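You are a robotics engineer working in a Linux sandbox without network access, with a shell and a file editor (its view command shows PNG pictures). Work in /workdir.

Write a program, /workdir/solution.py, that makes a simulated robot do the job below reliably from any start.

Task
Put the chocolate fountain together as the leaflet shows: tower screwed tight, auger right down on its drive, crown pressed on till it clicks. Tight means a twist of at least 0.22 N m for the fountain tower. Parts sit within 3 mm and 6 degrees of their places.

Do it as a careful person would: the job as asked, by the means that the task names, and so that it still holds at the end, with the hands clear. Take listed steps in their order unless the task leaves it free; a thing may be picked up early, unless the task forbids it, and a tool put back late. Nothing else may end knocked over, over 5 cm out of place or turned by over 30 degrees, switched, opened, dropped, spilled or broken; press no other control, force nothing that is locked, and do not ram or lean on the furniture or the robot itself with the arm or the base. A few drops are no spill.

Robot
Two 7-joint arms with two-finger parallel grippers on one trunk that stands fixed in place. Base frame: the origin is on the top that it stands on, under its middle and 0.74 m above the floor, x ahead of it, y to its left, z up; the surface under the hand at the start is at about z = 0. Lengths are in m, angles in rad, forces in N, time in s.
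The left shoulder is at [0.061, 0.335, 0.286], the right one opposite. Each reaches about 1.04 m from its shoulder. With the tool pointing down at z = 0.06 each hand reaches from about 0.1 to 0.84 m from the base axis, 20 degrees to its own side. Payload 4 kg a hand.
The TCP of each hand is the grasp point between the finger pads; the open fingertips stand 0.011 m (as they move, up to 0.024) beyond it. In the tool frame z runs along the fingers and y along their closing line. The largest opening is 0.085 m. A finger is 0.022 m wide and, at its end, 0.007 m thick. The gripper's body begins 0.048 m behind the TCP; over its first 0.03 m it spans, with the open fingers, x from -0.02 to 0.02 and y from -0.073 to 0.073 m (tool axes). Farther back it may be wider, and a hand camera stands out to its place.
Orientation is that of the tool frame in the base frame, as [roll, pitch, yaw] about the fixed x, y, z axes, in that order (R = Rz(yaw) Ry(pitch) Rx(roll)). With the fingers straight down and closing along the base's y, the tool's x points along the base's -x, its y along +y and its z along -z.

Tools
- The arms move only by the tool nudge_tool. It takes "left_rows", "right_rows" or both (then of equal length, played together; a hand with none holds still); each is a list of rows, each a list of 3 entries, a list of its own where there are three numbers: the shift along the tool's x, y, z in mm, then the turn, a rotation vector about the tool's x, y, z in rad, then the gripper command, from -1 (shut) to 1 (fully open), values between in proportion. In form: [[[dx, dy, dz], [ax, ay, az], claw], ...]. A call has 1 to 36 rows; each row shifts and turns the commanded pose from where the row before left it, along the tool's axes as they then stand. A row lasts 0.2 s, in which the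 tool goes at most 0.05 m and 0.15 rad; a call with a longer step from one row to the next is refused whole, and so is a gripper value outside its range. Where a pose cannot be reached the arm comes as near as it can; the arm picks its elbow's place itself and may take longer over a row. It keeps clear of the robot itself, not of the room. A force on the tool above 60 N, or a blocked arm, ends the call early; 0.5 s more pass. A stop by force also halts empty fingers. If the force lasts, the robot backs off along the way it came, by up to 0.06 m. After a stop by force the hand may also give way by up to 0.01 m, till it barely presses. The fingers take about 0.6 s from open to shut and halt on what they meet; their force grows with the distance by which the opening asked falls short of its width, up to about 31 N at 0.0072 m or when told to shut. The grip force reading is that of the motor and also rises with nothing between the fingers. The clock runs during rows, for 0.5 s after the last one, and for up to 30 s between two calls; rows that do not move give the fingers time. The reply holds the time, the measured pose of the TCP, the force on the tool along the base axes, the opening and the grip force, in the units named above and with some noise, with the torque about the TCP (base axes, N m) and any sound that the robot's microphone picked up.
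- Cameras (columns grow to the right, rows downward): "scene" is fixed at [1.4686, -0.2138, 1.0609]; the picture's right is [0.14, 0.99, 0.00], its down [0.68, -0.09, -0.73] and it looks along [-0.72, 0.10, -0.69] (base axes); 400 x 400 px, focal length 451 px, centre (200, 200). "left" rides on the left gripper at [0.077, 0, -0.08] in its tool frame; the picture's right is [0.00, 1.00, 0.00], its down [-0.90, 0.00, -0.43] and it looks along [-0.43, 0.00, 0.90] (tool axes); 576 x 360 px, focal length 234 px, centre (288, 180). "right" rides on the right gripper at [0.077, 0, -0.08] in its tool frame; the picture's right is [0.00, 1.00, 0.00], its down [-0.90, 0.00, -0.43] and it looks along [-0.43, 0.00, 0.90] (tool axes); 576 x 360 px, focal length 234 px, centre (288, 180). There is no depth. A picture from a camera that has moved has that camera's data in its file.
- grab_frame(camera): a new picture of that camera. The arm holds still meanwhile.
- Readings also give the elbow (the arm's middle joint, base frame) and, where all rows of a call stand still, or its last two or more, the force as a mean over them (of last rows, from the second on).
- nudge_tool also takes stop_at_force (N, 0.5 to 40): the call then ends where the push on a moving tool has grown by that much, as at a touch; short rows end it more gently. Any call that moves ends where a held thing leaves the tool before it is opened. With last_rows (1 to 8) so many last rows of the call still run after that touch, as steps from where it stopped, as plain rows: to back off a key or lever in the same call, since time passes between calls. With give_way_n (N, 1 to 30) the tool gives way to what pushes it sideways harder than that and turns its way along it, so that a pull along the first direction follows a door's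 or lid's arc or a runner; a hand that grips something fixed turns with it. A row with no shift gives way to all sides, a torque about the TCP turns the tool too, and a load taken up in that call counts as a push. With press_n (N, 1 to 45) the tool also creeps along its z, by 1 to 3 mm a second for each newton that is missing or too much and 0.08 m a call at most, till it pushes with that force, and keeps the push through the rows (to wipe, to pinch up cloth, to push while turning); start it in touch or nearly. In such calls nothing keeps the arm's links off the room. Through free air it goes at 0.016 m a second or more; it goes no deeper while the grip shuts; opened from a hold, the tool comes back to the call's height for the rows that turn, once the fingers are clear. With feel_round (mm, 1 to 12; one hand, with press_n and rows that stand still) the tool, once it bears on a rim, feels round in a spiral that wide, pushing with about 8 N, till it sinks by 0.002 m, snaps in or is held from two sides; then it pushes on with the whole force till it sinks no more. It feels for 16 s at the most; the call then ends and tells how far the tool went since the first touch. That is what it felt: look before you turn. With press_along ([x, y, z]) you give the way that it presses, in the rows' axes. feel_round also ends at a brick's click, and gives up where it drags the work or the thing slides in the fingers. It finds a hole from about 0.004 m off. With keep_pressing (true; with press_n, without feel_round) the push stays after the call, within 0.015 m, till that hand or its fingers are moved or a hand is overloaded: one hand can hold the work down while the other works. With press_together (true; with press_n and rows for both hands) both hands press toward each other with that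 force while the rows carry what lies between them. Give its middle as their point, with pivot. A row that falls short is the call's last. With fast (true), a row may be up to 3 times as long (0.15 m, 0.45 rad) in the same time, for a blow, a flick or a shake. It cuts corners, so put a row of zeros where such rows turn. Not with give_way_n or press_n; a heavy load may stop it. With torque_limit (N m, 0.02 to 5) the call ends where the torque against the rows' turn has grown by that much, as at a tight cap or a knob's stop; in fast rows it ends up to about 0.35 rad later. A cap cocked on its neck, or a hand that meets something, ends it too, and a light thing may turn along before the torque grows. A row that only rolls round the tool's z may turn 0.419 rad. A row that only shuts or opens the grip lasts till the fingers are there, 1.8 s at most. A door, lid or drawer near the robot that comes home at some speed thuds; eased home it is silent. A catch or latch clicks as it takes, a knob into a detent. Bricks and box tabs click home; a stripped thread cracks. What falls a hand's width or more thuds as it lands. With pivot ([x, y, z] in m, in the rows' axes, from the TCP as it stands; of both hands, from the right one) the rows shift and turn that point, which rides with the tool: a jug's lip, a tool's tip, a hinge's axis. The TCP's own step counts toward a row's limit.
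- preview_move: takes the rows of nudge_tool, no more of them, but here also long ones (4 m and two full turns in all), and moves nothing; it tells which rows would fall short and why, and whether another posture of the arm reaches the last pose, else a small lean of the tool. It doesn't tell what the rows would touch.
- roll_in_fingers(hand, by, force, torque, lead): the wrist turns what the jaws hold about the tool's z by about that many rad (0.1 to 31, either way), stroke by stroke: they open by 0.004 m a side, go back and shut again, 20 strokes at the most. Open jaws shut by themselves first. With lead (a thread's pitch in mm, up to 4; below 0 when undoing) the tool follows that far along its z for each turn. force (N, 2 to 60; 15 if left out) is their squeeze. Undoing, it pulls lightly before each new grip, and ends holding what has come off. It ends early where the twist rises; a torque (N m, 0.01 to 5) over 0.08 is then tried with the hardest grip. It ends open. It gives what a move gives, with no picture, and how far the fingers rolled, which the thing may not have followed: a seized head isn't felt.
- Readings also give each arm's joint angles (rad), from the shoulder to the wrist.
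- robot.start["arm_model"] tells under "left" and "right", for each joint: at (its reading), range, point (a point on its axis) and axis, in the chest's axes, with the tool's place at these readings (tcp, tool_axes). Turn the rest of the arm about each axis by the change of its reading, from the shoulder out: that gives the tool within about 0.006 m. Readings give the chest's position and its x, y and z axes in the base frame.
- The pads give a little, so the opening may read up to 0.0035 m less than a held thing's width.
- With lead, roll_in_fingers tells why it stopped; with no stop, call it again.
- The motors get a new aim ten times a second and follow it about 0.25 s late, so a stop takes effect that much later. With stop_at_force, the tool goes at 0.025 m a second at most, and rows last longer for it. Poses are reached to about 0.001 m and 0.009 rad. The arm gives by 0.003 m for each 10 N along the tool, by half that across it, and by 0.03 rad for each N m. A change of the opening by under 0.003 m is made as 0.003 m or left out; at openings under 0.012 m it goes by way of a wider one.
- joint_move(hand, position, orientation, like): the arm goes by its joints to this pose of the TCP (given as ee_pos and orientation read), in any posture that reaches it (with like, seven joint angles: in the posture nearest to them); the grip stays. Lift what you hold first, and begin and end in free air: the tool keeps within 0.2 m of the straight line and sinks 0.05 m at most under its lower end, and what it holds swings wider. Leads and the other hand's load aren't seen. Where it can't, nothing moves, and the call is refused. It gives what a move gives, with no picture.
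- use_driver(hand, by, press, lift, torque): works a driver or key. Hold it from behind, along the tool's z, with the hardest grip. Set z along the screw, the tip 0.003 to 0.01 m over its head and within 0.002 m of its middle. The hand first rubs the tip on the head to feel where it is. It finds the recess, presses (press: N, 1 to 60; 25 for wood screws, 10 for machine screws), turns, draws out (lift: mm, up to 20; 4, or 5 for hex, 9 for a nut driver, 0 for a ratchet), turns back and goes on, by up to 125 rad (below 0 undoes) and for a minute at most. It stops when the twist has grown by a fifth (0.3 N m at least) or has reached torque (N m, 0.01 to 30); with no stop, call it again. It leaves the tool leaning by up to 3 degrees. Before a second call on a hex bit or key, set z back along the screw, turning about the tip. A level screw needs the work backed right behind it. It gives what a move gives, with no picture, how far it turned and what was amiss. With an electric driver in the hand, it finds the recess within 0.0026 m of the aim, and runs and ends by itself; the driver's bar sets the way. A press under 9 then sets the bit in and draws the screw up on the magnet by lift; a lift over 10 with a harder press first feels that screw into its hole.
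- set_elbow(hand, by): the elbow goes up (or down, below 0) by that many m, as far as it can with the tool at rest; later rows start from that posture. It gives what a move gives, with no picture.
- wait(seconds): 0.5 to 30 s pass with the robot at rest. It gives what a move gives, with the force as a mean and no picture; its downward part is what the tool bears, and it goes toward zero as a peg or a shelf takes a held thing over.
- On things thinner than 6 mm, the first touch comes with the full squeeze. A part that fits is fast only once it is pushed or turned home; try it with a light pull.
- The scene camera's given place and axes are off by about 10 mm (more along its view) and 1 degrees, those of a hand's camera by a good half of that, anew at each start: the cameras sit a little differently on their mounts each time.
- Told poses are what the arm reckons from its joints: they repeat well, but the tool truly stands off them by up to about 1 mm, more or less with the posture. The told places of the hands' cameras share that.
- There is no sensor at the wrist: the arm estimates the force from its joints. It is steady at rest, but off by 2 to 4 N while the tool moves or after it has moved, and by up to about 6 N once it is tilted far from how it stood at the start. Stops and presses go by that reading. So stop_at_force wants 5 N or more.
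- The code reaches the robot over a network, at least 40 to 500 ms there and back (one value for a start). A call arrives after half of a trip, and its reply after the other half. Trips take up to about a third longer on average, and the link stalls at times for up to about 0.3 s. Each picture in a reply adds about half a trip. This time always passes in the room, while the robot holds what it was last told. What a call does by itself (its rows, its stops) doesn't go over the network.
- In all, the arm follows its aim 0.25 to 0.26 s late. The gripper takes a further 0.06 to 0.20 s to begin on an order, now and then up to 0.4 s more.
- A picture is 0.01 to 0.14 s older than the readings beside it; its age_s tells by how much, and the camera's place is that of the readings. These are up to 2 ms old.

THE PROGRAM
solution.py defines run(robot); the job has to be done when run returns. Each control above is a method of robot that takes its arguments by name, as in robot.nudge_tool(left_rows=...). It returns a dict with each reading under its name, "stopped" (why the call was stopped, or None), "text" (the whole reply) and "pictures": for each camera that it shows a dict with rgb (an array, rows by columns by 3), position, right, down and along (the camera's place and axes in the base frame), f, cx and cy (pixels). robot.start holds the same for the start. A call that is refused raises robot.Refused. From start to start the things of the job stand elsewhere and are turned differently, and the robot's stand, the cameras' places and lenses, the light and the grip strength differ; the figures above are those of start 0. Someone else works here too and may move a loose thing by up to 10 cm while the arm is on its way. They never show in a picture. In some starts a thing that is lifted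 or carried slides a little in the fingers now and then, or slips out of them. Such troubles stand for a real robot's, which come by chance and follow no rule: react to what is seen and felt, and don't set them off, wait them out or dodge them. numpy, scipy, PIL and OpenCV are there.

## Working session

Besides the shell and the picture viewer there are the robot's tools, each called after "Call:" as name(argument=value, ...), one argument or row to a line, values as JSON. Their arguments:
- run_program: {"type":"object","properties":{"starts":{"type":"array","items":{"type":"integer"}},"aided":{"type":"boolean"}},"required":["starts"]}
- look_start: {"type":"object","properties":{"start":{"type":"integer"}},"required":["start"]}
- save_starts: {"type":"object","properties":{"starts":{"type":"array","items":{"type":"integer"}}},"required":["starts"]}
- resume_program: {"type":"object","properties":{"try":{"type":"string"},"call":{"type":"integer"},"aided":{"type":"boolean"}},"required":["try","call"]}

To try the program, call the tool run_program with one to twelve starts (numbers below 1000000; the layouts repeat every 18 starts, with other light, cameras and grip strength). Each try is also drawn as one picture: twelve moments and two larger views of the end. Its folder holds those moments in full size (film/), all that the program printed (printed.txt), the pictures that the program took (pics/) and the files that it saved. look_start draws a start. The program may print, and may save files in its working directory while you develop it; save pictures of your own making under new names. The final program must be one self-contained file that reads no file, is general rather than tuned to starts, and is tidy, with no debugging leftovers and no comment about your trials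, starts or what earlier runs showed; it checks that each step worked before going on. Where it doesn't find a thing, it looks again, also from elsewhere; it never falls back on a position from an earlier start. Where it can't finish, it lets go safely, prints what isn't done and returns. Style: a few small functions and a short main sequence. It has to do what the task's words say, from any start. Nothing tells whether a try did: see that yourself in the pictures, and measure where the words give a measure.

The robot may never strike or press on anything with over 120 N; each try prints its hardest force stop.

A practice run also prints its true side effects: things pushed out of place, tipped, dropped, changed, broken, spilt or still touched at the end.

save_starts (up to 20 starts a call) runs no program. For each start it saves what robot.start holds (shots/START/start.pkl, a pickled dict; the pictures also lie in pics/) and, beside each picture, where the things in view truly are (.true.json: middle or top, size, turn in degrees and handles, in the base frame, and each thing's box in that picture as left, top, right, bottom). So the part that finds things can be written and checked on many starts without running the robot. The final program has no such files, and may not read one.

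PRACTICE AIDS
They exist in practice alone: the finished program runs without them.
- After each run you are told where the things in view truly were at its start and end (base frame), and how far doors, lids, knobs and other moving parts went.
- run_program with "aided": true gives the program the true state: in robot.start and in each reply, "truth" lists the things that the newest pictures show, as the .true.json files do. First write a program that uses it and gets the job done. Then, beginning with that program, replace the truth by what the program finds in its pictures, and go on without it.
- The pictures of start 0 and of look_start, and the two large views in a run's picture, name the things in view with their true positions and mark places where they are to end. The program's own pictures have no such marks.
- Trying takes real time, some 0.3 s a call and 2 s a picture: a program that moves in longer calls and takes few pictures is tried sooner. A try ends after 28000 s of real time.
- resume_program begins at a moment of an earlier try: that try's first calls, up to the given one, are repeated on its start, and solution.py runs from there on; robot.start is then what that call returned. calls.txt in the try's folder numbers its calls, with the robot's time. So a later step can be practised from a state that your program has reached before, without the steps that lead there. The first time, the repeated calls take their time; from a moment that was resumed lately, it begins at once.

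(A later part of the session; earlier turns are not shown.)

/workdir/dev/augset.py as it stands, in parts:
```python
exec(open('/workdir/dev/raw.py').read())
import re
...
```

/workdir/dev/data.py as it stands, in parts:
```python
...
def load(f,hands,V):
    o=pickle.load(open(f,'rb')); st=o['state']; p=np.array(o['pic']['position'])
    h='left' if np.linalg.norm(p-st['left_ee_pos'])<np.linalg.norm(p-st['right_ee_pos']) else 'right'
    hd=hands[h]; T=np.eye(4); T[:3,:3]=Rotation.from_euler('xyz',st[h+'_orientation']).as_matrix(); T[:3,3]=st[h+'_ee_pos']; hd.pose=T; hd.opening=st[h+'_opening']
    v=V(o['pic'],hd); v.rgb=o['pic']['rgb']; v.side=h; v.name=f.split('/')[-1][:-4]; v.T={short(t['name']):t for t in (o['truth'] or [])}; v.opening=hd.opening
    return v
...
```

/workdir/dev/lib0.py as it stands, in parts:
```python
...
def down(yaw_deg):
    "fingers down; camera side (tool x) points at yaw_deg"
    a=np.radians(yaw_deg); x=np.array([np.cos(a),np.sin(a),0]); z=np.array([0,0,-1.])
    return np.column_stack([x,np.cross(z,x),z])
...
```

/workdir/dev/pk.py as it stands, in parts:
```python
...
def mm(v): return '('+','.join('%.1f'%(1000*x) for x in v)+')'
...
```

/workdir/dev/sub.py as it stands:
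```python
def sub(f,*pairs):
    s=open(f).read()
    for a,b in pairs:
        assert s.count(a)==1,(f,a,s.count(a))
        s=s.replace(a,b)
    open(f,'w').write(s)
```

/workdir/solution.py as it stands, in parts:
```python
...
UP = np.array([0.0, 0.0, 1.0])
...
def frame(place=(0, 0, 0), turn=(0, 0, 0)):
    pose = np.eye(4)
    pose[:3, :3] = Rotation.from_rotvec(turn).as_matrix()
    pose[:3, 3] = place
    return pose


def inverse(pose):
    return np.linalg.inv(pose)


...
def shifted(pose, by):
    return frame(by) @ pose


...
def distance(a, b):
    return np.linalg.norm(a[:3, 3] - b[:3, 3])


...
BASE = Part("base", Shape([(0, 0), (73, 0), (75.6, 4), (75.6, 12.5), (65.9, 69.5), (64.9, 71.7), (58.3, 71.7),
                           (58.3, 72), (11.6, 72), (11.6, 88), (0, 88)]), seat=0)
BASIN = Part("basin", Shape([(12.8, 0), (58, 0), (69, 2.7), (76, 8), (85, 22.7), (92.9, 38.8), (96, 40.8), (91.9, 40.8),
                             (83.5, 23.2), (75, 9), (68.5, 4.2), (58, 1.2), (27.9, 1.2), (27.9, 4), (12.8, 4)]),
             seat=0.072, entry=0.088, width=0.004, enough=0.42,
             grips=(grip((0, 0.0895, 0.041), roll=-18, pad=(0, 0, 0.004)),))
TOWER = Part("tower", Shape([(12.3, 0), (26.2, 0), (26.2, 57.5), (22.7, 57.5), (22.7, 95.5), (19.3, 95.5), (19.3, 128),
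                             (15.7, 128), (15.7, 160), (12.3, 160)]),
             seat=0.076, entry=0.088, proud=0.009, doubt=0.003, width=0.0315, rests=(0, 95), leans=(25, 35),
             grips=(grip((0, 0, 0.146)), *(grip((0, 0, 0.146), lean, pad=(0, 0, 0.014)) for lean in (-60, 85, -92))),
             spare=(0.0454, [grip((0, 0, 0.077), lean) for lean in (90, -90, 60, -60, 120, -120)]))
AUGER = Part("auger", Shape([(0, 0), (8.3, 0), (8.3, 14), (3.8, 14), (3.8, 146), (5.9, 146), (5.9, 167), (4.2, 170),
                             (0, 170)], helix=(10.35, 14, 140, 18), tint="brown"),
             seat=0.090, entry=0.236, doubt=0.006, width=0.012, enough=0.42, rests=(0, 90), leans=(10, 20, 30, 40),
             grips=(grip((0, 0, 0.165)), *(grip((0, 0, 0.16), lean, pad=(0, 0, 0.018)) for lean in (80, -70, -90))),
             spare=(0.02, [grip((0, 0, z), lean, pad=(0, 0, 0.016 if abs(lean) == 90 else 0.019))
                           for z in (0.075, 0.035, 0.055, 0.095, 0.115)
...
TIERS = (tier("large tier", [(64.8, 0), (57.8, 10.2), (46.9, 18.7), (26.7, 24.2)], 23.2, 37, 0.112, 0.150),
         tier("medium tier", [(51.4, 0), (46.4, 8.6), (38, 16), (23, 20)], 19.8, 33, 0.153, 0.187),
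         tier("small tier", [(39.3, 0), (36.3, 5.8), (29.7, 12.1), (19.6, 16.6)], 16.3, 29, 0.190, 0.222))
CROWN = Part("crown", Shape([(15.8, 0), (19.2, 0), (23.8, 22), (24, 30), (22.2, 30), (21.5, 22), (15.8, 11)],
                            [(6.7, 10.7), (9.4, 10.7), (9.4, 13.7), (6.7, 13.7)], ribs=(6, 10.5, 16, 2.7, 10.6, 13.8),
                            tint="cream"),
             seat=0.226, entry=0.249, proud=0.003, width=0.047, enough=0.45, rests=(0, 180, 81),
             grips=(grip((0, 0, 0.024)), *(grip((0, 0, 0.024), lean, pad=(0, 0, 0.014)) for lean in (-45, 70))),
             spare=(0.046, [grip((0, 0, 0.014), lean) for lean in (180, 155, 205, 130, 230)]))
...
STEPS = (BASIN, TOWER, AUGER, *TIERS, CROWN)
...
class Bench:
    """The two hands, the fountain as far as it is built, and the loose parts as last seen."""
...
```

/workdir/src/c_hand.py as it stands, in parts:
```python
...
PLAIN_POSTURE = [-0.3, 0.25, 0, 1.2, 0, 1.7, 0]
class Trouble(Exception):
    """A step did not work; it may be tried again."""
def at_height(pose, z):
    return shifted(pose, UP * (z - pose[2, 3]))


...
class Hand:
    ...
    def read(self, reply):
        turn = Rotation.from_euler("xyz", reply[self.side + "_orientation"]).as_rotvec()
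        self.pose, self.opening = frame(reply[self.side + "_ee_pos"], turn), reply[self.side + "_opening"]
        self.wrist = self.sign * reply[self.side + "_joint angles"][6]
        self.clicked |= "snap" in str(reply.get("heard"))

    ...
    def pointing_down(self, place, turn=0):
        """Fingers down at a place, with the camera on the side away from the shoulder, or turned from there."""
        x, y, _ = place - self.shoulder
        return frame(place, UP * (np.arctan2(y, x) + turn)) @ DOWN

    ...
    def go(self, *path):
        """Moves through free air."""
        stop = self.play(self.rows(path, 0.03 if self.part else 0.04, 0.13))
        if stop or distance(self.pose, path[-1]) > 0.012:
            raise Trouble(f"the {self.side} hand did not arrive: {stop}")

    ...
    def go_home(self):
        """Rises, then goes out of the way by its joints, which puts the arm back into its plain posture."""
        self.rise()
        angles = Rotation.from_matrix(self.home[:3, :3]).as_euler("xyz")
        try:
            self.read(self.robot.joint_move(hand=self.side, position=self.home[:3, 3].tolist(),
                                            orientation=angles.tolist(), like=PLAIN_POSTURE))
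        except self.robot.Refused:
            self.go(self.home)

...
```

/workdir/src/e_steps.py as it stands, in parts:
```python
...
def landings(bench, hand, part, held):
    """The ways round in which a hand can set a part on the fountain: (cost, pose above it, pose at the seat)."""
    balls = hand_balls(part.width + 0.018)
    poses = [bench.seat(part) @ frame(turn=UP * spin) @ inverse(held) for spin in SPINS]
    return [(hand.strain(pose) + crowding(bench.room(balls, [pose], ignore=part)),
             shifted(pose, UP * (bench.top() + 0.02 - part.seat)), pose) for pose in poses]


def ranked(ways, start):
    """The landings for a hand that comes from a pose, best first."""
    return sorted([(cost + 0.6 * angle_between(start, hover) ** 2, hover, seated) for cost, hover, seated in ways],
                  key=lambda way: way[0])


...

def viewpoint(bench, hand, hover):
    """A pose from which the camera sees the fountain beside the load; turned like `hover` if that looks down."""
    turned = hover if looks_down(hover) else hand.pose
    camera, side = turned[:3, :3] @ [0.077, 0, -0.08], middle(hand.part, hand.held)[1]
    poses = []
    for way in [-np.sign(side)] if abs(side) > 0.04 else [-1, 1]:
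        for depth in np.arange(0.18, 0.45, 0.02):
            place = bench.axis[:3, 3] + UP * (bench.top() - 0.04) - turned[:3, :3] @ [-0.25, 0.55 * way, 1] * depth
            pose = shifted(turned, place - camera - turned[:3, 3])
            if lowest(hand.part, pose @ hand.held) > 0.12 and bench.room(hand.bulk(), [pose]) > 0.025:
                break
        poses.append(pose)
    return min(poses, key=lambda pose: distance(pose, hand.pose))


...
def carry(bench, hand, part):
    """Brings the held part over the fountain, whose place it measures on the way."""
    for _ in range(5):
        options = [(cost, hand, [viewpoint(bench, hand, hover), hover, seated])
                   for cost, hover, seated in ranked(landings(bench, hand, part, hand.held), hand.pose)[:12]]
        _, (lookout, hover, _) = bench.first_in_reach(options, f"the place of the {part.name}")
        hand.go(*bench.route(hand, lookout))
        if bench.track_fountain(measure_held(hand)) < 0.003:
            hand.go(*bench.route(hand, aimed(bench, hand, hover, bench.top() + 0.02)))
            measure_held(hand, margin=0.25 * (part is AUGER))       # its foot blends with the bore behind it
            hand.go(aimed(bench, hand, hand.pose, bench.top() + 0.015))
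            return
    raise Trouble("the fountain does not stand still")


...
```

```bash
cd /workdir; grep -v 'look p\|scan ' runs/048_start3053/log.txt | cut -c1-215 | head -120
```

```text
 373   #1 r 1 (440.3,-459.9,419.8) op40.0  q1=-0.3 q7=0.0 el0.70     
 374   #2 l 1 (439.9,460.2,419.6) op39.6  q1=-0.3 q7=0.0 el0.70     
 379   #4 l 16 (115.5,108.6,319.4) op39.6  q1=0.2 q7=0.1 el0.69     
 380   #5 l 1 (115.6,108.7,319.4) op84.8  q1=0.2 q7=0.1 el0.69     
 382   #7 l 3 (139.6,190.3,320.8) op84.8  q1=0.2 q7=0.5 el0.67     
 414   #10 l 6 (198.4,178.0,320.0) op84.8  q1=0.0 q7=0.0 el0.69     
 415   #11 l 1 (198.2,178.1,320.1) op84.8  q1=0.0 q7=0.0 el0.69     
 416   #13 l 3 (177.6,262.0,319.3) op84.8  q1=0.0 q7=0.3 el0.66     
 416 study auger (94.9,246.2,18.3) t90.0 ERR(0.3,-0.3,0.3) tt90 ['0.37', '0.44', '0.43', '0.25'] [3.9s]
 423   #15 l 3 (178.2,261.0,420.1) op84.8  q1=0.0 q7=0.3 el0.67     
 425   #16 joint_move left [-0.319, 0.213, 0.021, 1.255, -0.007, 1.676, 0.024] 
 425   #17 preview r right hand would fall short: row 2, 3 (row 2: joint 6 at its end (1 is at the shoulder); short by 0.025 m and 0.017 rad; another posture of the arm re
 425   #18 preview l left hand would fall short: row 3, 4 (row 3: joint 4 at its end (1 is at the shoulder); short by 0.087 m and 0.0 rad; no clear posture reaches the las
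 425   #19 preview l left hand would fall short: row 2, 3, 4 (row 2: joint 6 at its end (1 is at the shoulder); short by 0.302 m and 0.384 rad; no clear posture reaches th
 425 choose_grip auger (0.02, True) left lean 25 x-head 11 [0.7s]
 428   #21 l 1 (439.7,460.1,419.8) op40.5  q1=-0.3 q7=0.0 el0.70     
 430   #22 l 10 (183.0,265.0,418.8) op40.5  q1=-0.1 q7=-0.3 el0.70     
 438   #23 l 36 (183.3,265.1,240.6) op40.5 g0 q1=-0.1 q7=-0.3 el0.71 F[0.6, 0.7, 0.6] Tz0.01 {'stop_at_force': 15}   
 445   #24 l 31 (182.8,264.8,86.3) op40.5 g0 q1=-0.0 q7=-0.3 el0.67 F[1.4, 0.6, 1.2] Tz-0.13 {'stop_at_force': 15}   
 445 close_look (95.1,245.1,18.4) t90.0 ERR(0.3,-0.6,0.4) tt90 0.64 0.37 0.60 [1.4s]
 449   #26 l 11 (175.8,261.7,36.4) op40.5 g0 q1=0.0 q7=-0.3 el0.63 F[1.4, 1.2, 0.9] Tz0.07 {'stop_at_force': 8}   
 450   #27 l 1 (176.8,261.5,36.7) op20.4  q1=0.0 q7=-0.3 el0.63     
 452   #28 l 3 (176.7,262.2,65.6) op20.4  q1=-0.0 q7=-0.3 el0.65    rel[9, 0, 15] t90 z35  
 452 measure_held (-69.4,1.2,50.2) ax(91.7,-1.1,-39.9) ERR(-0.4,-0.8,0.2) tt90 0.60 0.61 0.57 [3.0s]
 459   #31 l 17 (177.0,263.5,360.4) op20.4  q1=0.1 q7=0.3 el0.66    rel[10, 0, 16] t65 z297  
 465   #34 l 18 (450.4,150.6,379.2) op20.4  q1=0.3 q7=0.2 el0.70    rel[9, 0, 16] t71 z325  
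 465 measure_held (-69.0,-0.0,50.2) ax(91.7,-0.7,-39.9) ERR(1.1,0.0,0.5) tt71 0.57 0.60 0.56 [2.7s]
 469   #36 r 1 (440.3,-459.9,419.7) op32.1  q1=-0.3 q7=0.0 el0.70    rel[-169, -582, 54] t71 z325  
 472   #37 r 12 (487.8,-15.7,419.6) op32.1  q1=-0.1 q7=-0.4 el0.66     
 476   #38 r 17 (476.3,59.6,394.7) op32.1 g0 q1=0.0 q7=-0.4 el0.65 F[-0.8, -0.8, 3.0] Tz0.05 {'stop_at_force': 8}   
 477   #39 r 1 (476.0,59.3,394.5) op12.0  q1=0.0 q7=-0.4 el0.65     
 478   #40 l 1 (450.4,150.7,378.9) op38.4  q1=0.3 q7=0.2 el0.70    rel[9, -1, 16] t71 z325  
 479   #41 l 2 (416.0,135.8,438.5) op38.4  q1=0.4 q7=0.2 el0.71     
 480   #42 l 2 (382.8,120.4,497.2) op38.4  q1=0.5 q7=0.2 el0.71     
 481   #43 l 2 (381.8,120.2,420.0) op38.4  q1=0.5 q7=0.1 el0.71     
 484   #44 joint_move left [-0.319, 0.213, 0.023, 1.253, -0.007, 1.674, 0.021] 
 488    MOVED auger [0.462, 0.146, 0.366] [0.457, 0.092, 0.224] t 2
 488   #46 r 15 (456.3,92.8,316.9) op12.0  q1=0.8 q7=-1.0 el0.61     
 488 measure_held (2.8,0.6,177.5) ax(-1.7,-0.1,-100.0) ERR(2.3,0.7,1.4) tt2 0.56 0.52 0.54 [2.4s]
 488 track_fountain moved 1.5 (461.1,-20.4) ERR(1.1,1.6,-0.5) tt0 0.52 0.54 0.72 [0.0s]
 492    MOVED auger [0.456, 0.091, 0.223] [0.457, 0.091, 0.328] t 2
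 492   #48 r 9 (456.4,91.4,421.0) op12.0  q1=0.8 q7=-1.0 el0.58     
 492 TROUBLE in put the right hand did not arrive: None
 492   #49 preview r right hand would fall short: row 2, 3 (row 2: joint 6 at its end (1 is at the shoulder); short by 0.094 m and 0.14 rad; another posture of the arm rea
 493   #50 r 1 (456.3,91.3,420.0) op12.0  q1=0.8 q7=-1.0 el0.58     
 497    MOVED auger [0.456, 0.091, 0.327] [0.442, -0.46, 0.328] t 4
 497    MOVED leaflet [0.438, -0.375, 0.133] [0.429, -0.388, 0.133] t 0
 497   #51 joint_move right [-0.307, 0.213, 0.04, 1.253, -0.012, 1.677, 0.028] 
 503    MOVED auger [0.442, -0.46, 0.328] [0.195, 0.228, 0.324] t 3
 503   #52 r 35 (194.3,228.4,417.7) op11.6  q1=1.3 q7=-1.1 el0.58     
 511    MOVED auger [0.195, 0.228, 0.324] [0.196, 0.228, 0.147] t 3
 511   #53 r 36 (194.5,227.7,240.9) op11.6 g30 q1=1.2 q7=-1.2 el0.61 F[-1.3, 0.7, -0.8] Tz0.09 {'stop_at_force': 7}   
 515    MOVED auger [0.196, 0.228, 0.147] [0.196, 0.227, 0.093] t 2
 515   #54 r 14 (194.6,227.5,187.2) op11.6 g30 q1=1.2 q7=-1.2 el0.60 F[-0.5, -0.7, 2.0] Tz0.09 {'stop_at_force': 7}  STOP stopped in row 13 (right hand): the force on the tool changed by as much as was asked; the co
 516    MOVED auger [0.196, 0.227, 0.093] [0.2, 0.227, 0.093] t 0
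 516   #55 r 1 (194.6,227.5,187.1) op34.4  q1=1.2 q7=-1.2 el0.60     
 517   #56 r 2 (196.0,227.9,257.4) op34.4  q1=1.2 q7=-1.2 el0.61     
 519   #57 r 5 (195.8,228.2,418.8) op34.4  q1=1.3 q7=-1.1 el0.58     
 524   #58 joint_move right [-0.3, 0.211, 0.045, 1.257, -0.012, 1.674, 0.026] 
 527   #60 l 14 (202.6,142.3,319.8) op38.4  q1=0.2 q7=-0.0 el0.70     
 528   #61 l 1 (202.7,142.5,319.9) op85.3  q1=0.1 q7=-0.0 el0.70     
 530   #63 l 3 (195.1,226.7,320.1) op85.3  q1=0.1 q7=0.3 el0.68     
 540   #66 l 5 (210.5,142.7,319.7) op85.3  q1=0.1 q7=-0.1 el0.70     
 540   #67 l 1 (210.5,143.0,319.8) op85.3  q1=0.1 q7=-0.1 el0.70     
 542   #69 l 3 (199.7,227.2,319.6) op85.3  q1=0.1 q7=0.3 el0.68     
 542 study auger (200.0,226.9,8.0) t0.0 ERR(1.0,-0.1,0.0) tt0 ['0.38', '0.33', '0.35', '0.29'] [3.1s]
 542 choose_grip auger (0.012, False) left lean 0 x-head -43 [0.5s]
 548   #72 l 1 (200.0,226.7,319.6) op34.4  q1=0.1 q7=0.3 el0.68     
 549   #73 l 2 (200.2,226.9,320.2) op34.4  q1=0.1 q7=0.4 el0.68     
 553   #74 l 17 (200.0,227.2,240.4) op34.4 g0 q1=0.1 q7=0.3 el0.69 F[0.7, 0.6, 1.9] Tz0.08 {'stop_at_force': 15}   
 553 close_look (200.7,226.0,8.0) t0.0 ERR(1.7,-1.0,0.0) tt0 0.59 0.47 0.47 [1.2s]
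 557   #76 l 12 (200.8,225.9,185.0) op34.4 g0 q1=0.1 q7=0.2 el0.70 F[1.3, 0.2, 0.9] Tz-0.01 {'stop_at_force': 8}   
 558   #77 l 1 (200.8,226.0,185.1) op11.6  q1=0.1 q7=0.2 el0.70     
 560   #78 l 3 (201.2,226.5,215.3) op11.6  q1=0.1 q7=0.3 el0.70    rel[-2, 0, 92] t0 z38  
 564   #80 l 17 (364.7,-81.5,316.4) op11.6  q1=0.6 q7=-0.4 el0.64    rel[-2, 0, 92] t0 z139  
 564 measure_held (0.2,1.0,177.1) ax(-0.6,-0.4,-100.0) ERR(1.2,-1.4,0.3) tt0 0.47 0.55 0.55 [2.5s]
 564 track_fountain moved 2.5 (460.4,-22.8) ERR(0.4,-0.8,-0.5) tt0 0.55 0.55 0.64 [0.0s]
 569   #82 l 9 (461.1,-22.2,433.9) op11.6  q1=0.6 q7=-0.1 el0.62    rel[-1, 0, 92] t0 z257  
 569 measure_held (0.2,1.0,177.1) ax(-0.6,-0.4,-100.0) ERR(1.6,-1.1,-0.2) tt0 0.64 0.45 0.44 [2.5s]
 573   #84 l 1 (460.6,-23.1,428.5) op11.6  q1=0.5 q7=-0.1 el0.62    rel[-2, 1, 93] t0 z251  
 574   #85 l 1 (460.7,-23.1,428.3) op11.6  q1=0.5 q7=-0.1 el0.62    rel[-2, 1, 92] t0 z251  
 581   #86 l 35 (461.2,-21.7,267.3) op11.6 g30 q1=0.4 q7=-0.2 el0.62 F[0.6, -0.6, 0.7] Tz0.06 {'stop_at_force': 6}  rel[-1, 0, 92] t0 z90 STOP stopped in row 35 (left hand): the force on the tool changed by as much 
 581 thread_in True (460.5,-22.0,90.2) t0.2 [0.0s]
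 582   #87 l 1 (461.2,-21.7,267.2) op34.4  q1=0.4 q7=-0.2 el0.62    rel[-1, 0, 92] t0 z90  
 583   #88 l 2 (461.0,-21.7,337.7) op34.4  q1=0.4 q7=-0.2 el0.63     
 583 track_fountain moved 0.3 (460.5,-22.5) ERR(0.5,-0.5,-0.5) tt0 0.45 0.44 0.62 [0.1s]
 583 on_fountain auger (462.1,-24.0,93.9) t0.0 ERR(2.1,-3.0,3.9) tt0 0.44 0.62 0.66 [0.1s]
 583 install auger DONE [0.09, 0.26] [68.3s]
 585   #90 l 3 (460.9,-22.3,419.2) op34.4  q1=0.5 q7=-0.1 el0.62     
 588   #91 joint_move left [-0.351, 0.211, -0.023, 1.257, 0.003, 1.67, 0.01] 
```

View /workdir/runs/048_start3053/film.png

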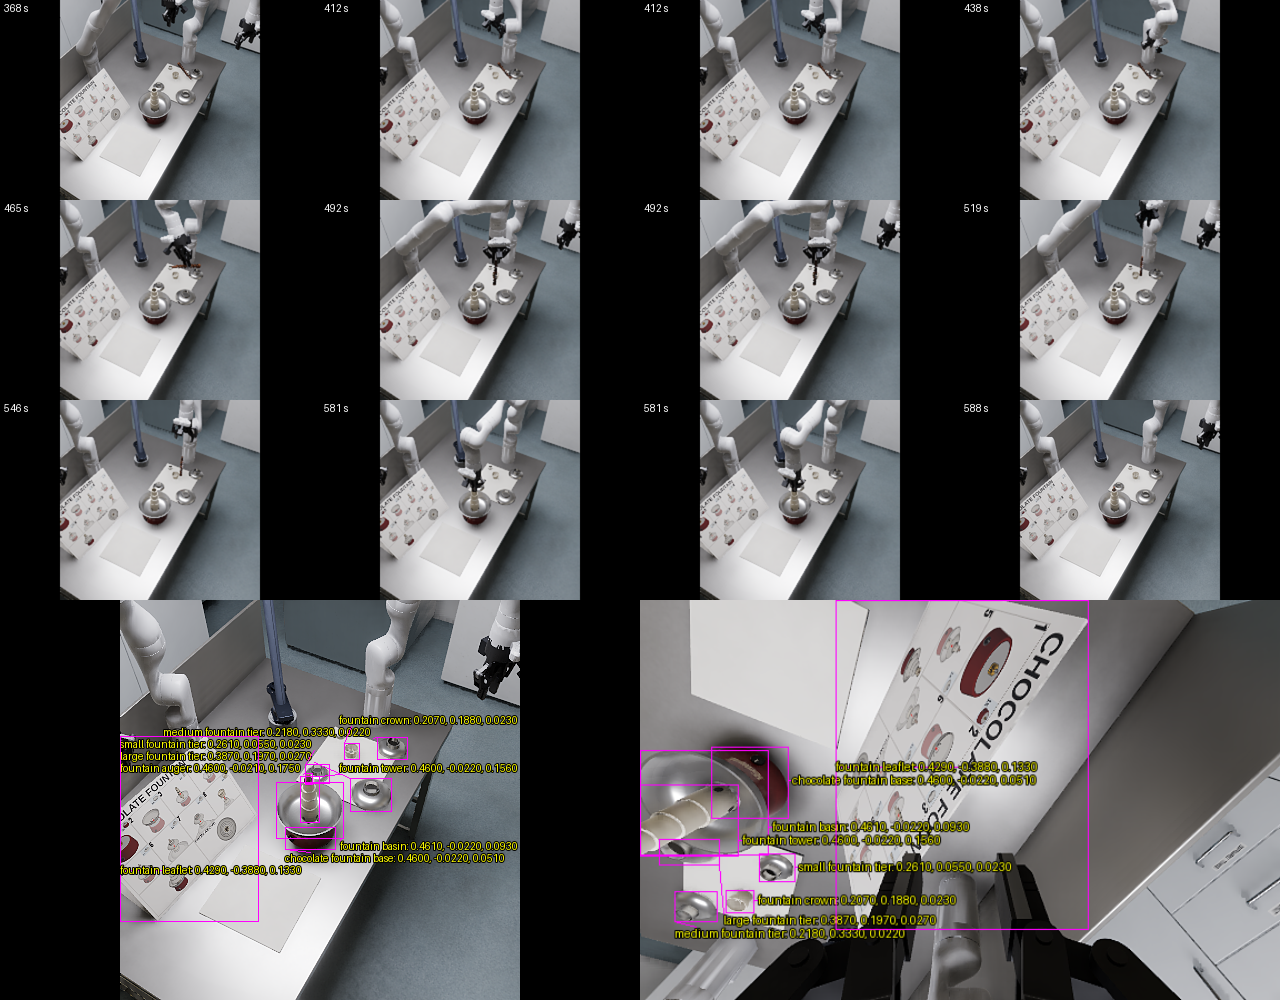

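```bash
cd /workdir; cat > /tmp/e.py <<'E'
exec(open('dev/sub.py').read())
sub('src/e_steps.py',
('''def viewpoint(bench, hand, hover):
    """A pose from which the camera sees the fountain beside the load; turned like `hover` if that looks down."""''',
'''def viewpoints(bench, hand, hover):
    """Poses, nearest first, that show the fountain beside the load; turned like `hover` if that looks down."""'''),
('''    return min(poses, key=lambda pose: distance(pose, hand.pose))''','''    return sorted(poses, key=lambda pose: distance(pose, hand.pose))'''),
('''        options = [(cost, hand, [viewpoint(bench, hand, hover), hover, seated])
                   for cost, hover, seated in ranked(landings(bench, hand, part, hand.held), hand.pose)[:12]]
        _, (lookout, hover, _) = bench''','''        options = [(cost + 2 * detour, hand, [lookout, at_height(lookout, hover[2, 3]), hover, seated])
                   for cost, hover, seated in ranked(landings(bench, hand, part, hand.held), hand.pose)[:12]
                   for detour, lookout in enumerate(viewpoints(bench, hand, hover))]
        _, (lookout, _, hover, _) = bench'''))
sub('src/c_hand.py',
('''        angles = Rotation.from_matrix(self.home[:3, :3]).as_euler("xyz")
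        try:
            self.read(self.robot.joint_move(hand=self.side, position=self.home[:3, 3].tolist(),
                                            orientation=angles.tolist(), like=PLAIN_POSTURE))
        except self.robot.Refused:
            self.go(self.home)''','''        home = shifted(self.home, 0.06 * UP * bool(self.part))      # a long load has to clear the leaflet
        angles = Rotation.from_matrix(home[:3, :3]).as_euler("xyz")
        try:
            self.read(self.robot.joint_move(hand=self.side, position=home[:3, 3].tolist(),
                                            orientation=angles.tolist(), like=PLAIN_POSTURE))
        except self.robot.Refused:
            self.go(home)'''))
E
python /tmp/e.py; grep -n "viewpoint" src/*.py; sh dev/build.sh final; awk 'length>120' solution.py; python -m pyflakes solution.py 2>&1 | head; cat > /tmp/a.py <<'E'
exec(open('/workdir/dev/raw.py').read())
st=pickle.load(open('shots/3053/start.pkl','rb'))
b=Bench(types.SimpleNamespace(start=st)); b.axis=frame([0.46,-0.022,0]); b.built=[BASE,BASIN,TOWER]
def fir(options,what):
    print(what,len(options),[(round(c,1),[mm(q[:3,3]) for q in p[:3]]) for c,h,p in sorted(options,key=lambda o:o[0])[:2]]); raise Trouble('x')
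b.first_in_reach=fir
for part,h in ((BASIN,0),(TOWER,0),(AUGER,0),(TIERS[0],1),(CROWN,0)):
    b.built=[BASE,*STEPS[:STEPS.index(part)]]
    hand=b.hands[h]; hand.part=part; hand.held=inverse(part.grips[0]); hand.opening=part.width; hand.pose=hand.pointing_down(np.array([0.3,0.15,0.3]))
    with suppress(Trouble): carry(b,hand,part)
E
OMP_NUM_THREADS=1 python /tmp/a.py
```

```text
src/e_steps.py:171:def viewpoints(bench, hand, hover):
src/e_steps.py:201:                   for detour, lookout in enumerate(viewpoints(bench, hand, hover))]
1287 solution.py
python3.13: No module named pyflakes
the place of the basin 12 [(np.float64(1.3), ['(512.8,-69.3,186.7)', '(512.8,-69.3,165.8)', '(372.4,1.5,165.8)']), (np.float64(1.4), ['(498.8,-81.3,186.7)', '(498.8,-81.3,165.8)', '(381.4,23.4,165.8)'])]
the place of the tower 24 [(np.float64(0.4), ['(316.1,58.8,292.8)', '(316.1,58.8,290.8)', '(460.0,-22.0,290.8)']), (np.float64(0.5), ['(341.9,93.3,292.8)', '(341.9,93.3,290.8)', '(460.0,-22.0,290.8)'])]
the place of the auger 24 [(np.float64(3.6), ['(351.2,9.6,316.0)', '(351.2,9.6,433.0)', '(460.0,-22.0,433.0)']), (np.float64(3.6), ['(363.1,36.7,316.0)', '(363.1,36.7,433.0)', '(460.0,-22.0,433.0)'])]
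the place of the large tier 24 [(np.float64(5.1), ['(361.0,82.7,227.8)', '(361.0,82.7,323.2)', '(460.0,-13.3,323.2)']), (np.float64(5.2), ['(391.5,104.8,227.8)', '(391.5,104.8,323.2)', '(462.2,-13.6,323.2)'])]
the place of the crown 24 [(np.float64(1.9), ['(358.3,-0.2,320.0)', '(358.3,-0.2,316.0)', '(460.0,-22.0,316.0)']), (np.float64(2.0), ['(367.4,25.4,320.0)', '(367.4,25.4,316.0)', '(460.0,-22.0,316.0)'])]
```

```bash
cd /workdir; cp -r src src_v049; cp solution.py final_v049.py
```

```text
(no output)
```

Call:
run_program(
  starts=[3060,3061,3062,3063,3064,3065,3066,3067,3068,3069,3070,3071],
)

```text
start 3060: the program ran to its end; ended at 584 s after 276 calls; force stops 0; side effects: none; picture: runs/049_start3060/film.png
truly, at the start (base frame, m): chocolate fountain base middle [0.433, -0.094, 0.051], turned 127.0 degrees; fountain basin middle [0.697, -0.305, 0.029], turned 166.0 degrees; fountain auger middle [0.11, 0.093, 0.093], turned 143.0 degrees; large fountain tier middle [0.363, 0.113, 0.027], turned 163.0 degrees; medium fountain tier middle [0.23, 0.248, 0.024], turned -90.0 degrees; small fountain tier middle [0.244, -0.025, 0.023], turned 71.0 degrees; fountain tower middle [0.181, 0.047, 0.088], turned 143.0 degrees; fountain crown middle [0.197, 0.115, 0.023], turned 143.0 degrees; basin board middle [0.64, -0.288, 0.004], turned 131.0 degrees; fountain parts board middle [0.245, 0.099, 0.011], turned 143.0 degrees
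truly, at the end (base frame, m): chocolate fountain base middle [0.434, -0.094, 0.051], turned 127.0 degrees; fountain basin middle [0.434, -0.093, 0.093], turned 160.0 degrees; fountain auger middle [0.433, -0.094, 0.175], turned 139.0 degrees; large fountain tier middle [0.433, -0.094, 0.131], turned 179.0 degrees; medium fountain tier middle [0.433, -0.094, 0.17], turned -75.0 degrees; small fountain tier middle [0.433, -0.094, 0.205], turned 86.0 degrees; fountain tower middle [0.434, -0.094, 0.156], turned 111.0 degrees; fountain crown middle [0.434, -0.094, 0.241], turned 136.0 degrees; fountain leaflet middle [0.467, -0.501, 0.133], turned 142.0 degrees
The fountain is put together.

start 3061: the program ran to its end; ended at 764 s after 374 calls; force stops 0; side effects: none; picture: runs/049_start3061/film.png
truly, at the start (base frame, m): chocolate fountain base middle [0.502, -0.04, 0.051], turned -145.0 degrees; fountain basin middle [0.664, -0.313, 0.029], turned 33.0 degrees; fountain auger middle [0.117, 0.117, 0.093], turned 135.0 degrees; large fountain tier middle [0.336, 0.091, 0.027], turned 135.0 degrees; medium fountain tier middle [0.288, 0.265, 0.023], turned -102.0 degrees; small fountain tier middle [0.258, -0.011, 0.023], turned 135.0 degrees; fountain tower middle [0.18, 0.06, 0.088], turned 135.0 degrees; fountain crown middle [0.206, 0.125, 0.023], turned 135.0 degrees
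truly, at the end (base frame, m): chocolate fountain base middle [0.502, -0.04, 0.051], turned -145.0 degrees; fountain basin middle [0.502, -0.039, 0.093], turned 70.0 degrees; fountain auger middle [0.502, -0.04, 0.175], turned 130.0 degrees; large fountain tier middle [0.502, -0.04, 0.131], turned 154.0 degrees; medium fountain tier middle [0.502, -0.04, 0.17], turned -107.0 degrees; small fountain tier middle [0.502, -0.039, 0.205], turned 168.0 degrees; fountain tower middle [0.502, -0.04, 0.156], turned 121.0 degrees; fountain crown middle [0.502, -0.04, 0.241], turned 118.0 degrees; fountain leaflet middle [0.411, -0.458, 0.133], turned 127.0 degrees
the tower slipped out of the fingers
the medium tier slipped out of the fingers
the medium tier slipped out of the fingers
The fountain is put together.

start 3062: the program ran to its end; ended at 607 s after 287 calls; force stops 0; side effects: none; picture: runs/049_start3062/film.png
truly, at the start (base frame, m): chocolate fountain base middle [0.389, -0.141, 0.051], turned -139.0 degrees; fountain basin middle [0.606, -0.329, 0.029], turned 141.0 degrees; fountain auger middle [0.081, 0.081, 0.093], turned 135.0 degrees; large fountain tier middle [0.325, 0.062, 0.027], turned -34.0 degrees; medium fountain tier middle [0.26, 0.232, 0.022], turned 17.0 degrees; small fountain tier middle [0.223, -0.046, 0.023], turned 135.0 degrees; fountain tower middle [0.145, 0.025, 0.088], turned 135.0 degrees; fountain crown middle [0.17, 0.09, 0.023], turned 135.0 degrees; basin board middle [0.606, -0.329, 0.004], turned 141.0 degrees
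truly, at the end (base frame, m): chocolate fountain base middle [0.389, -0.141, 0.051], turned -139.0 degrees; fountain basin middle [0.39, -0.141, 0.093], turned 142.0 degrees; fountain auger middle [0.389, -0.141, 0.175], turned 120.0 degrees; large fountain tier middle [0.389, -0.141, 0.131], turned -31.0 degrees; medium fountain tier middle [0.389, -0.141, 0.17], turned 32.0 degrees; small fountain tier middle [0.388, -0.142, 0.205], turned 161.0 degrees; fountain tower middle [0.389, -0.141, 0.156], turned 99.0 degrees; fountain crown middle [0.389, -0.141, 0.241], turned 120.0 degrees; fountain leaflet middle [0.394, -0.53, 0.133], turned 144.0 degrees
The fountain is put together.

start 3063: the program ran to its end; ended at 643 s after 281 calls; force stops 0; side effects: none; picture: runs/049_start3063/film.png
truly, at the start (base frame, m): chocolate fountain base middle [0.455, -0.093, 0.051], turned 112.0 degrees; fountain basin middle [0.702, -0.314, 0.029], turned -32.0 degrees; fountain auger middle [0.109, 0.097, 0.093], turned 142.0 degrees; large fountain tier middle [0.329, 0.097, 0.027], turned 142.0 degrees; medium fountain tier middle [0.227, 0.23, 0.025], turned 124.0 degrees; small fountain tier middle [0.264, -0.013, 0.023], turned 142.0 degrees; fountain tower middle [0.178, 0.048, 0.088], turned 142.0 degrees; fountain crown middle [0.196, 0.115, 0.023], turned 142.0 degrees; fountain parts board middle [0.244, 0.098, 0.011], turned 142.0 degrees; fountain leaflet middle [0.434, -0.435, 0.133], turned 135.0 degrees
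truly, at the end (base frame, m): chocolate fountain base middle [0.455, -0.091, 0.051], turned 113.0 degrees; fountain basin middle [0.455, -0.092, 0.093], turned -21.0 degrees; fountain auger middle [0.455, -0.091, 0.175], turned 140.0 degrees; large fountain tier middle [0.455, -0.092, 0.131], turned 158.0 degrees; medium fountain tier middle [0.455, -0.091, 0.17], turned 142.0 degrees; small fountain tier middle [0.454, -0.091, 0.205], turned 168.0 degrees; fountain tower middle [0.455, -0.091, 0.156], turned 137.0 degrees; fountain crown middle [0.455, -0.091, 0.241], turned 135.0 degrees; fountain leaflet middle [0.434, -0.435, 0.133], turned 135.0 degrees
The fountain is put together.

start 3064: the program ran to its end; ended at 649 s after 237 calls; force stops 0; side effects: none; picture: runs/049_start3064/film.png
truly, at the start (base frame, m): chocolate fountain base middle [0.446, -0.087, 0.051], turned -161.0 degrees; fountain basin middle [0.697, -0.301, 0.029], turned 4.0 degrees; fountain auger middle [0.113, 0.108, 0.093], turned 135.0 degrees; large fountain tier middle [0.357, 0.094, 0.027], turned 43.0 degrees; medium fountain tier middle [0.277, 0.251, 0.024], turned -58.0 degrees; small fountain tier middle [0.254, -0.02, 0.023], turned 135.0 degrees; fountain tower middle [0.179, 0.031, 0.032], turned -168.0 degrees; fountain crown middle [0.203, 0.116, 0.023], turned 135.0 degrees; fountain parts board middle [0.248, 0.093, 0.011], turned 135.0 degrees
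truly, at the end (base frame, m): chocolate fountain base middle [0.446, -0.087, 0.051], turned -161.0 degrees; fountain basin middle [0.446, -0.086, 0.093], turned 9.0 degrees; fountain auger middle [0.113, 0.108, 0.093], turned 135.0 degrees; large fountain tier middle [0.357, 0.094, 0.027], turned 43.0 degrees; medium fountain tier middle [0.277, 0.251, 0.024], turned -58.0 degrees; small fountain tier middle [0.254, -0.02, 0.023], turned 135.0 degrees; fountain tower middle [0.446, -0.087, 0.165], turned 83.0 degrees; fountain crown middle [0.203, 0.116, 0.023], turned 135.0 degrees; fountain leaflet middle [0.408, -0.474, 0.133], turned 146.0 degrees
the fountain is not where it was
Stopped: the tower is nowhere to be seen. Not done: tower, auger, large tier, medium tier, small tier, crown

start 3065: the program ran to its end; ended at 612 s after 274 calls; force stops 0; side effects: none; picture: runs/049_start3065/film.png
truly, at the start (base frame, m): chocolate fountain base middle [0.444, -0.088, 0.051], turned 143.0 degrees; fountain basin middle [0.67, -0.283, 0.029], turned -117.0 degrees; fountain auger middle [0.117, 0.117, 0.093], turned 135.0 degrees; large fountain tier middle [0.389, 0.132, 0.027], turned -175.0 degrees; medium fountain tier middle [0.236, 0.3, 0.021], turned -58.0 degrees; small fountain tier middle [0.258, -0.011, 0.023], turned 135.0 degrees; fountain tower middle [0.18, 0.06, 0.088], turned 135.0 degrees; fountain crown middle [0.206, 0.125, 0.023], turned 135.0 degrees; basin board middle [0.636, -0.272, 0.004], turned 145.0 degrees; fountain parts board middle [0.251, 0.103, 0.011], turned 135.0 degrees; fountain leaflet middle [0.446, -0.491, 0.133], turned 137.0 degrees
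truly, at the end (base frame, m): chocolate fountain base middle [0.444, -0.088, 0.051], turned 143.0 degrees; fountain basin middle [0.445, -0.088, 0.093], turned -107.0 degrees; fountain auger middle [0.444, -0.088, 0.175], turned 131.0 degrees; large fountain tier middle [0.445, -0.087, 0.131], turned -158.0 degrees; medium fountain tier middle [0.443, -0.087, 0.17], turned -43.0 degrees; small fountain tier middle [0.444, -0.087, 0.205], turned 154.0 degrees; fountain tower middle [0.444, -0.088, 0.156], turned 110.0 degrees; fountain crown middle [0.444, -0.088, 0.241], turned 133.0 degrees; fountain leaflet middle [0.446, -0.491, 0.133], turned 137.0 degrees
The fountain is put together.

start 3066: the program ran to its end; ended at 599 s after 277 calls; force stops 0; side effects: none; picture: runs/049_start3066/film.png
truly, at the start (base frame, m): chocolate fountain base middle [0.464, -0.098, 0.051], turned 36.0 degrees; fountain basin middle [0.668, -0.268, 0.029], turned 52.0 degrees; fountain auger middle [0.117, 0.117, 0.093], turned 135.0 degrees; large fountain tier middle [0.377, 0.131, 0.027], turned -117.0 degrees; medium fountain tier middle [0.235, 0.273, 0.022], turned -6.0 degrees; small fountain tier middle [0.258, -0.011, 0.023], turned 135.0 degrees; fountain tower middle [0.18, 0.06, 0.088], turned 135.0 degrees; fountain crown middle [0.206, 0.125, 0.023], turned 135.0 degrees; fountain parts board middle [0.251, 0.103, 0.011], turned 135.0 degrees; basin board middle [0.623, -0.26, 0.004], turned 132.0 degrees
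truly, at the end (base frame, m): chocolate fountain base middle [0.464, -0.097, 0.051], turned 36.0 degrees; fountain basin middle [0.464, -0.097, 0.093], turned 57.0 degrees; fountain auger middle [0.464, -0.097, 0.175], turned 120.0 degrees; large fountain tier middle [0.464, -0.097, 0.131], turned -96.0 degrees; medium fountain tier middle [0.464, -0.097, 0.17], turned 5.0 degrees; small fountain tier middle [0.465, -0.098, 0.205], turned 166.0 degrees; fountain tower middle [0.464, -0.097, 0.156], turned 109.0 degrees; fountain crown middle [0.464, -0.097, 0.241], turned 134.0 degrees; fountain leaflet middle [0.466, -0.475, 0.133], turned 140.0 degrees
The fountain is put together.

start 3067: the program ran to its end; ended at 597 s after 301 calls; force stops 0; side effects: none; picture: runs/049_start3067/film.png
truly, at the start (base frame, m): chocolate fountain base middle [0.496, -0.038, 0.051], turned 156.0 degrees; fountain basin middle [0.657, -0.257, 0.029], turned 146.0 degrees; fountain auger middle [0.117, 0.117, 0.093], turned 135.0 degrees; large fountain tier middle [0.393, 0.111, 0.025], turned 134.0 degrees; medium fountain tier middle [0.255, 0.272, 0.022], turned -152.0 degrees; small fountain tier middle [0.233, -0.04, 0.023], turned -164.0 degrees; fountain tower middle [0.18, 0.06, 0.088], turned 135.0 degrees; fountain crown middle [0.206, 0.125, 0.023], turned 135.0 degrees; basin board middle [0.639, -0.27, 0.004], turned 151.0 degrees; fountain parts board middle [0.251, 0.103, 0.011], turned 135.0 degrees; fountain leaflet middle [0.415, -0.472, 0.133], turned 131.0 degrees
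truly, at the end (base frame, m): chocolate fountain base middle [0.496, -0.038, 0.051], turned 156.0 degrees; fountain basin middle [0.496, -0.038, 0.093], turned 172.0 degrees; fountain auger middle [0.496, -0.038, 0.175], turned 118.0 degrees; large fountain tier middle [0.496, -0.038, 0.131], turned 150.0 degrees; medium fountain tier middle [0.496, -0.038, 0.17], turned -137.0 degrees; small fountain tier middle [0.496, -0.038, 0.205], turned -123.0 degrees; fountain tower middle [0.496, -0.038, 0.156], turned 115.0 degrees; fountain crown middle [0.496, -0.038, 0.241], turned 134.0 degrees; fountain leaflet middle [0.415, -0.472, 0.133], turned 131.0 degrees
The fountain is put together.

start 3068: the program ran to its end; ended at 558 s after 282 calls; force stops 0; side effects: none; picture: runs/049_start3068/film.png
truly, at the start (base frame, m): chocolate fountain base middle [0.47, -0.053, 0.051], turned -159.0 degrees; fountain basin middle [0.686, -0.307, 0.029], turned -92.0 degrees; fountain auger middle [0.117, 0.117, 0.093], turned 135.0 degrees; large fountain tier middle [0.336, 0.091, 0.027], turned 135.0 degrees; medium fountain tier middle [0.266, 0.221, 0.025], turned 135.0 degrees; small fountain tier middle [0.23, -0.03, 0.023], turned 14.0 degrees; fountain tower middle [0.18, 0.06, 0.088], turned 135.0 degrees; fountain crown middle [0.206, 0.125, 0.023], turned 135.0 degrees; basin board middle [0.638, -0.28, 0.004], turned 139.0 degrees; fountain parts board middle [0.251, 0.103, 0.011], turned 135.0 degrees; fountain leaflet middle [0.43, -0.467, 0.133], turned 126.0 degrees
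truly, at the end (base frame, m): chocolate fountain base middle [0.47, -0.053, 0.051], turned -159.0 degrees; fountain basin middle [0.471, -0.054, 0.093], turned -71.0 degrees; fountain auger middle [0.47, -0.054, 0.175], turned 133.0 degrees; large fountain tier middle [0.471, -0.053, 0.131], turned 155.0 degrees; medium fountain tier middle [0.47, -0.053, 0.17], turned 167.0 degrees; small fountain tier middle [0.47, -0.054, 0.205], turned 39.0 degrees; fountain tower middle [0.47, -0.053, 0.156], turned 120.0 degrees; fountain crown middle [0.47, -0.053, 0.241], turned 117.0 degrees; fountain leaflet middle [0.43, -0.467, 0.133], turned 126.0 degrees
The fountain is put together.

start 3069: the program ran to its end; ended at 562 s after 275 calls; force stops 0; side effects: none; picture: runs/049_start3069/film.png
truly, at the start (base frame, m): chocolate fountain base middle [0.421, -0.098, 0.051], turned 164.0 degrees; fountain basin middle [0.704, -0.304, 0.029], turned -118.0 degrees; fountain auger middle [0.117, 0.117, 0.093], turned 135.0 degrees; large fountain tier middle [0.395, 0.146, 0.026], turned 51.0 degrees; medium fountain tier middle [0.235, 0.299, 0.021], turned 55.0 degrees; small fountain tier middle [0.238, -0.008, 0.023], turned 141.0 degrees; fountain tower middle [0.18, 0.06, 0.088], turned 135.0 degrees; fountain crown middle [0.221, 0.139, 0.023], turned 11.0 degrees; fountain parts board middle [0.251, 0.103, 0.011], turned 135.0 degrees
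truly, at the end (base frame, m): chocolate fountain base middle [0.421, -0.098, 0.051], turned 164.0 degrees; fountain basin middle [0.421, -0.097, 0.093], turned -116.0 degrees; fountain auger middle [0.421, -0.098, 0.175], turned 126.0 degrees; large fountain tier middle [0.42, -0.097, 0.131], turned 51.0 degrees; medium fountain tier middle [0.42, -0.098, 0.17], turned 70.0 degrees; small fountain tier middle [0.42, -0.098, 0.205], turned 159.0 degrees; fountain tower middle [0.421, -0.098, 0.156], turned 103.0 degrees; fountain crown middle [0.421, -0.098, 0.241], turned 2.0 degrees; fountain leaflet middle [0.408, -0.458, 0.133], turned 144.0 degrees
The fountain is put together.

start 3070: the program ran to its end; ended at 733 s after 338 calls; force stops 0; side effects: none; picture: runs/049_start3070/film.png
truly, at the start (base frame, m): chocolate fountain base middle [0.456, -0.039, 0.051], turned 126.0 degrees; fountain basin middle [0.643, -0.24, 0.029], turned -138.0 degrees; fountain auger middle [0.117, 0.187, 0.093], turned 135.0 degrees; large fountain tier middle [0.393, 0.194, 0.026], turned 176.0 degrees; medium fountain tier middle [0.23, 0.34, 0.022], turned 64.0 degrees; small fountain tier middle [0.286, 0.092, 0.023], turned -49.0 degrees; fountain tower middle [0.18, 0.131, 0.088], turned 135.0 degrees; fountain crown middle [0.206, 0.196, 0.023], turned 135.0 degrees; fountain parts board middle [0.251, 0.173, 0.011], turned 135.0 degrees
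truly, at the end (base frame, m): chocolate fountain base middle [0.456, -0.038, 0.051], turned 126.0 degrees; fountain basin middle [0.455, -0.038, 0.093], turned -120.0 degrees; fountain auger middle [0.456, -0.038, 0.175], turned 143.0 degrees; large fountain tier middle [0.455, -0.039, 0.131], turned 178.0 degrees; medium fountain tier middle [0.456, -0.038, 0.17], turned 68.0 degrees; small fountain tier middle [0.455, -0.039, 0.205], turned -34.0 degrees; fountain tower middle [0.456, -0.038, 0.156], turned 114.0 degrees; fountain crown middle [0.456, -0.038, 0.241], turned 120.0 degrees; fountain leaflet middle [0.399, -0.38, 0.133], turned 132.0 degrees
The fountain is put together.

start 3071: the program ran to its end; ended at 588 s after 298 calls; force stops 0; side effects: none; picture: runs/049_start3071/film.png
truly, at the start (base frame, m): chocolate fountain base middle [0.46, -0.022, 0.051], turned 28.0 degrees; fountain basin middle [0.673, -0.22, 0.029], turned 102.0 degrees; fountain auger middle [0.117, 0.179, 0.093], turned 136.0 degrees; large fountain tier middle [0.387, 0.197, 0.027], turned 166.0 degrees; medium fountain tier middle [0.218, 0.333, 0.022], turned 7.0 degrees; small fountain tier middle [0.261, 0.055, 0.023], turned 136.0 degrees; fountain tower middle [0.182, 0.124, 0.088], turned 136.0 degrees; fountain crown middle [0.206, 0.19, 0.023], turned 136.0 degrees; fountain parts board middle [0.252, 0.168, 0.011], turned 136.0 degrees
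truly, at the end (base frame, m): chocolate fountain base middle [0.46, -0.022, 0.051], turned 28.0 degrees; fountain basin middle [0.461, -0.021, 0.093], turned 123.0 degrees; fountain auger middle [0.459, -0.022, 0.175], turned 144.0 degrees; large fountain tier middle [0.459, -0.022, 0.131], turned 165.0 degrees; medium fountain tier middle [0.46, -0.021, 0.17], turned 3.0 degrees; small fountain tier middle [0.46, -0.023, 0.205], turned 160.0 degrees; fountain tower middle [0.46, -0.022, 0.156], turned 102.0 degrees; fountain crown middle [0.46, -0.022, 0.241], turned 120.0 degrees; fountain leaflet middle [0.438, -0.375, 0.133], turned 132.0 degrees
the left hand did not arrive: stopped in row 2 (left hand): the held thing left the tool; the commanded pose is now the measured one
The fountain is put together.
```

```bash
cd /workdir; d=runs/049_start3064/pics; ls $d/*.png | sed 's/.*\///; s/.png//; s/_right/r/; s/_left/l/' | tr '\n' ' '; echo; sed -n '100,190p' runs/049_start3064/calls.txt | grep -v preview | awk '{printf "%s:%s:%s ", $1,$2,substr($4,1,1)}'; echo; ls runs/049_start3071/pics/*.png | sed 's/.*\///; s/.png//; s/_right/r/; s/_left/l/' | tr '\n' ' '
```

```text
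000l 000r 000_scene 012l 014l 018l 021l 025l 029l 033l 041r 043r 047r 050r 054r 058r 061r 065r 073l 075l 090r 092r 100r 107r 109r 116r 124l 126l 131l 133l 140l 147l 160l 162l 167l 169l 176l 182l 185l 197r 199r 203r 205r 210r 212r 217r 219r 226l 228l 233l 235l 240l 242l 255r 257r 264l 266l 271l 273l 
100:168.4:n 101:169.2:n 102:169.3:g 103:170.8:n 104:170.9:g 106:203.4:n 107:204.2:n 108:204.3:g 109:205.8:n 110:205.9:g 112:209.1:n 113:212.3:n 114:220.1:n 115:222.7:n 116:222.8:g 117:226.1:n 118:227.3:n 119:228.5:n 121:232.5:n 122:232.6:g 124:237.8:n 125:240.0:n 126:241.1:n 127:242.2:n 128:245.2:n 129:251.4:j 131:256.0:n 132:257.2:n 133:257.3:g 134:258.8:n 135:258.9:g 137:286.3:n 138:287.1:n 139:287.2:g 140:288.7:n 141:288.8:g 143:291.9:n 144:295.1:n 145:302.9:n 146:305.6:n 147:305.7:g 148:309.1:n 149:310.4:n 150:311.6:n 152:315.8:n 153:315.9:g 154:320.9:n 155:321.0:g 156:322.4:n 157:324.5:n 158:325.7:n 159:327.1:n 160:328.9:n 161:331.3:n 162:336.0:j 164:340.1:n 165:341.5:n 166:341.6:g 167:343.1:n 168:343.2:g 170:345.8:n 171:346.6:n 172:346.7:g 173:348.2:n 174:348.3:g 176:380.3:n 177:381.1:n 178:381.2:g 179:382.9:n 180:383.0:g 182:415.0:n 183:415.8:n 184:415.9:g 185:417.3:n 186:417.4:g 187:448.7:n 188:451.2:j 190:455.1:n 
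000l 000r 000_scene 012l 014l 018l 021l 025l 028l 032l 035l 043r 045r 049r 052r 056r 059r 062r 066r 074l 076l 091r 093r 101r 108r 110r 117r 123r 130r 132r 139r 143r 184r 190r 197r 199r 206r 215l 221l 224l 230l 237l 244l 246l 252l 259l 274l 276l 280l 282l 289l 295l 297l 303l 312r 319r 321r 327r 331r 337r 
```

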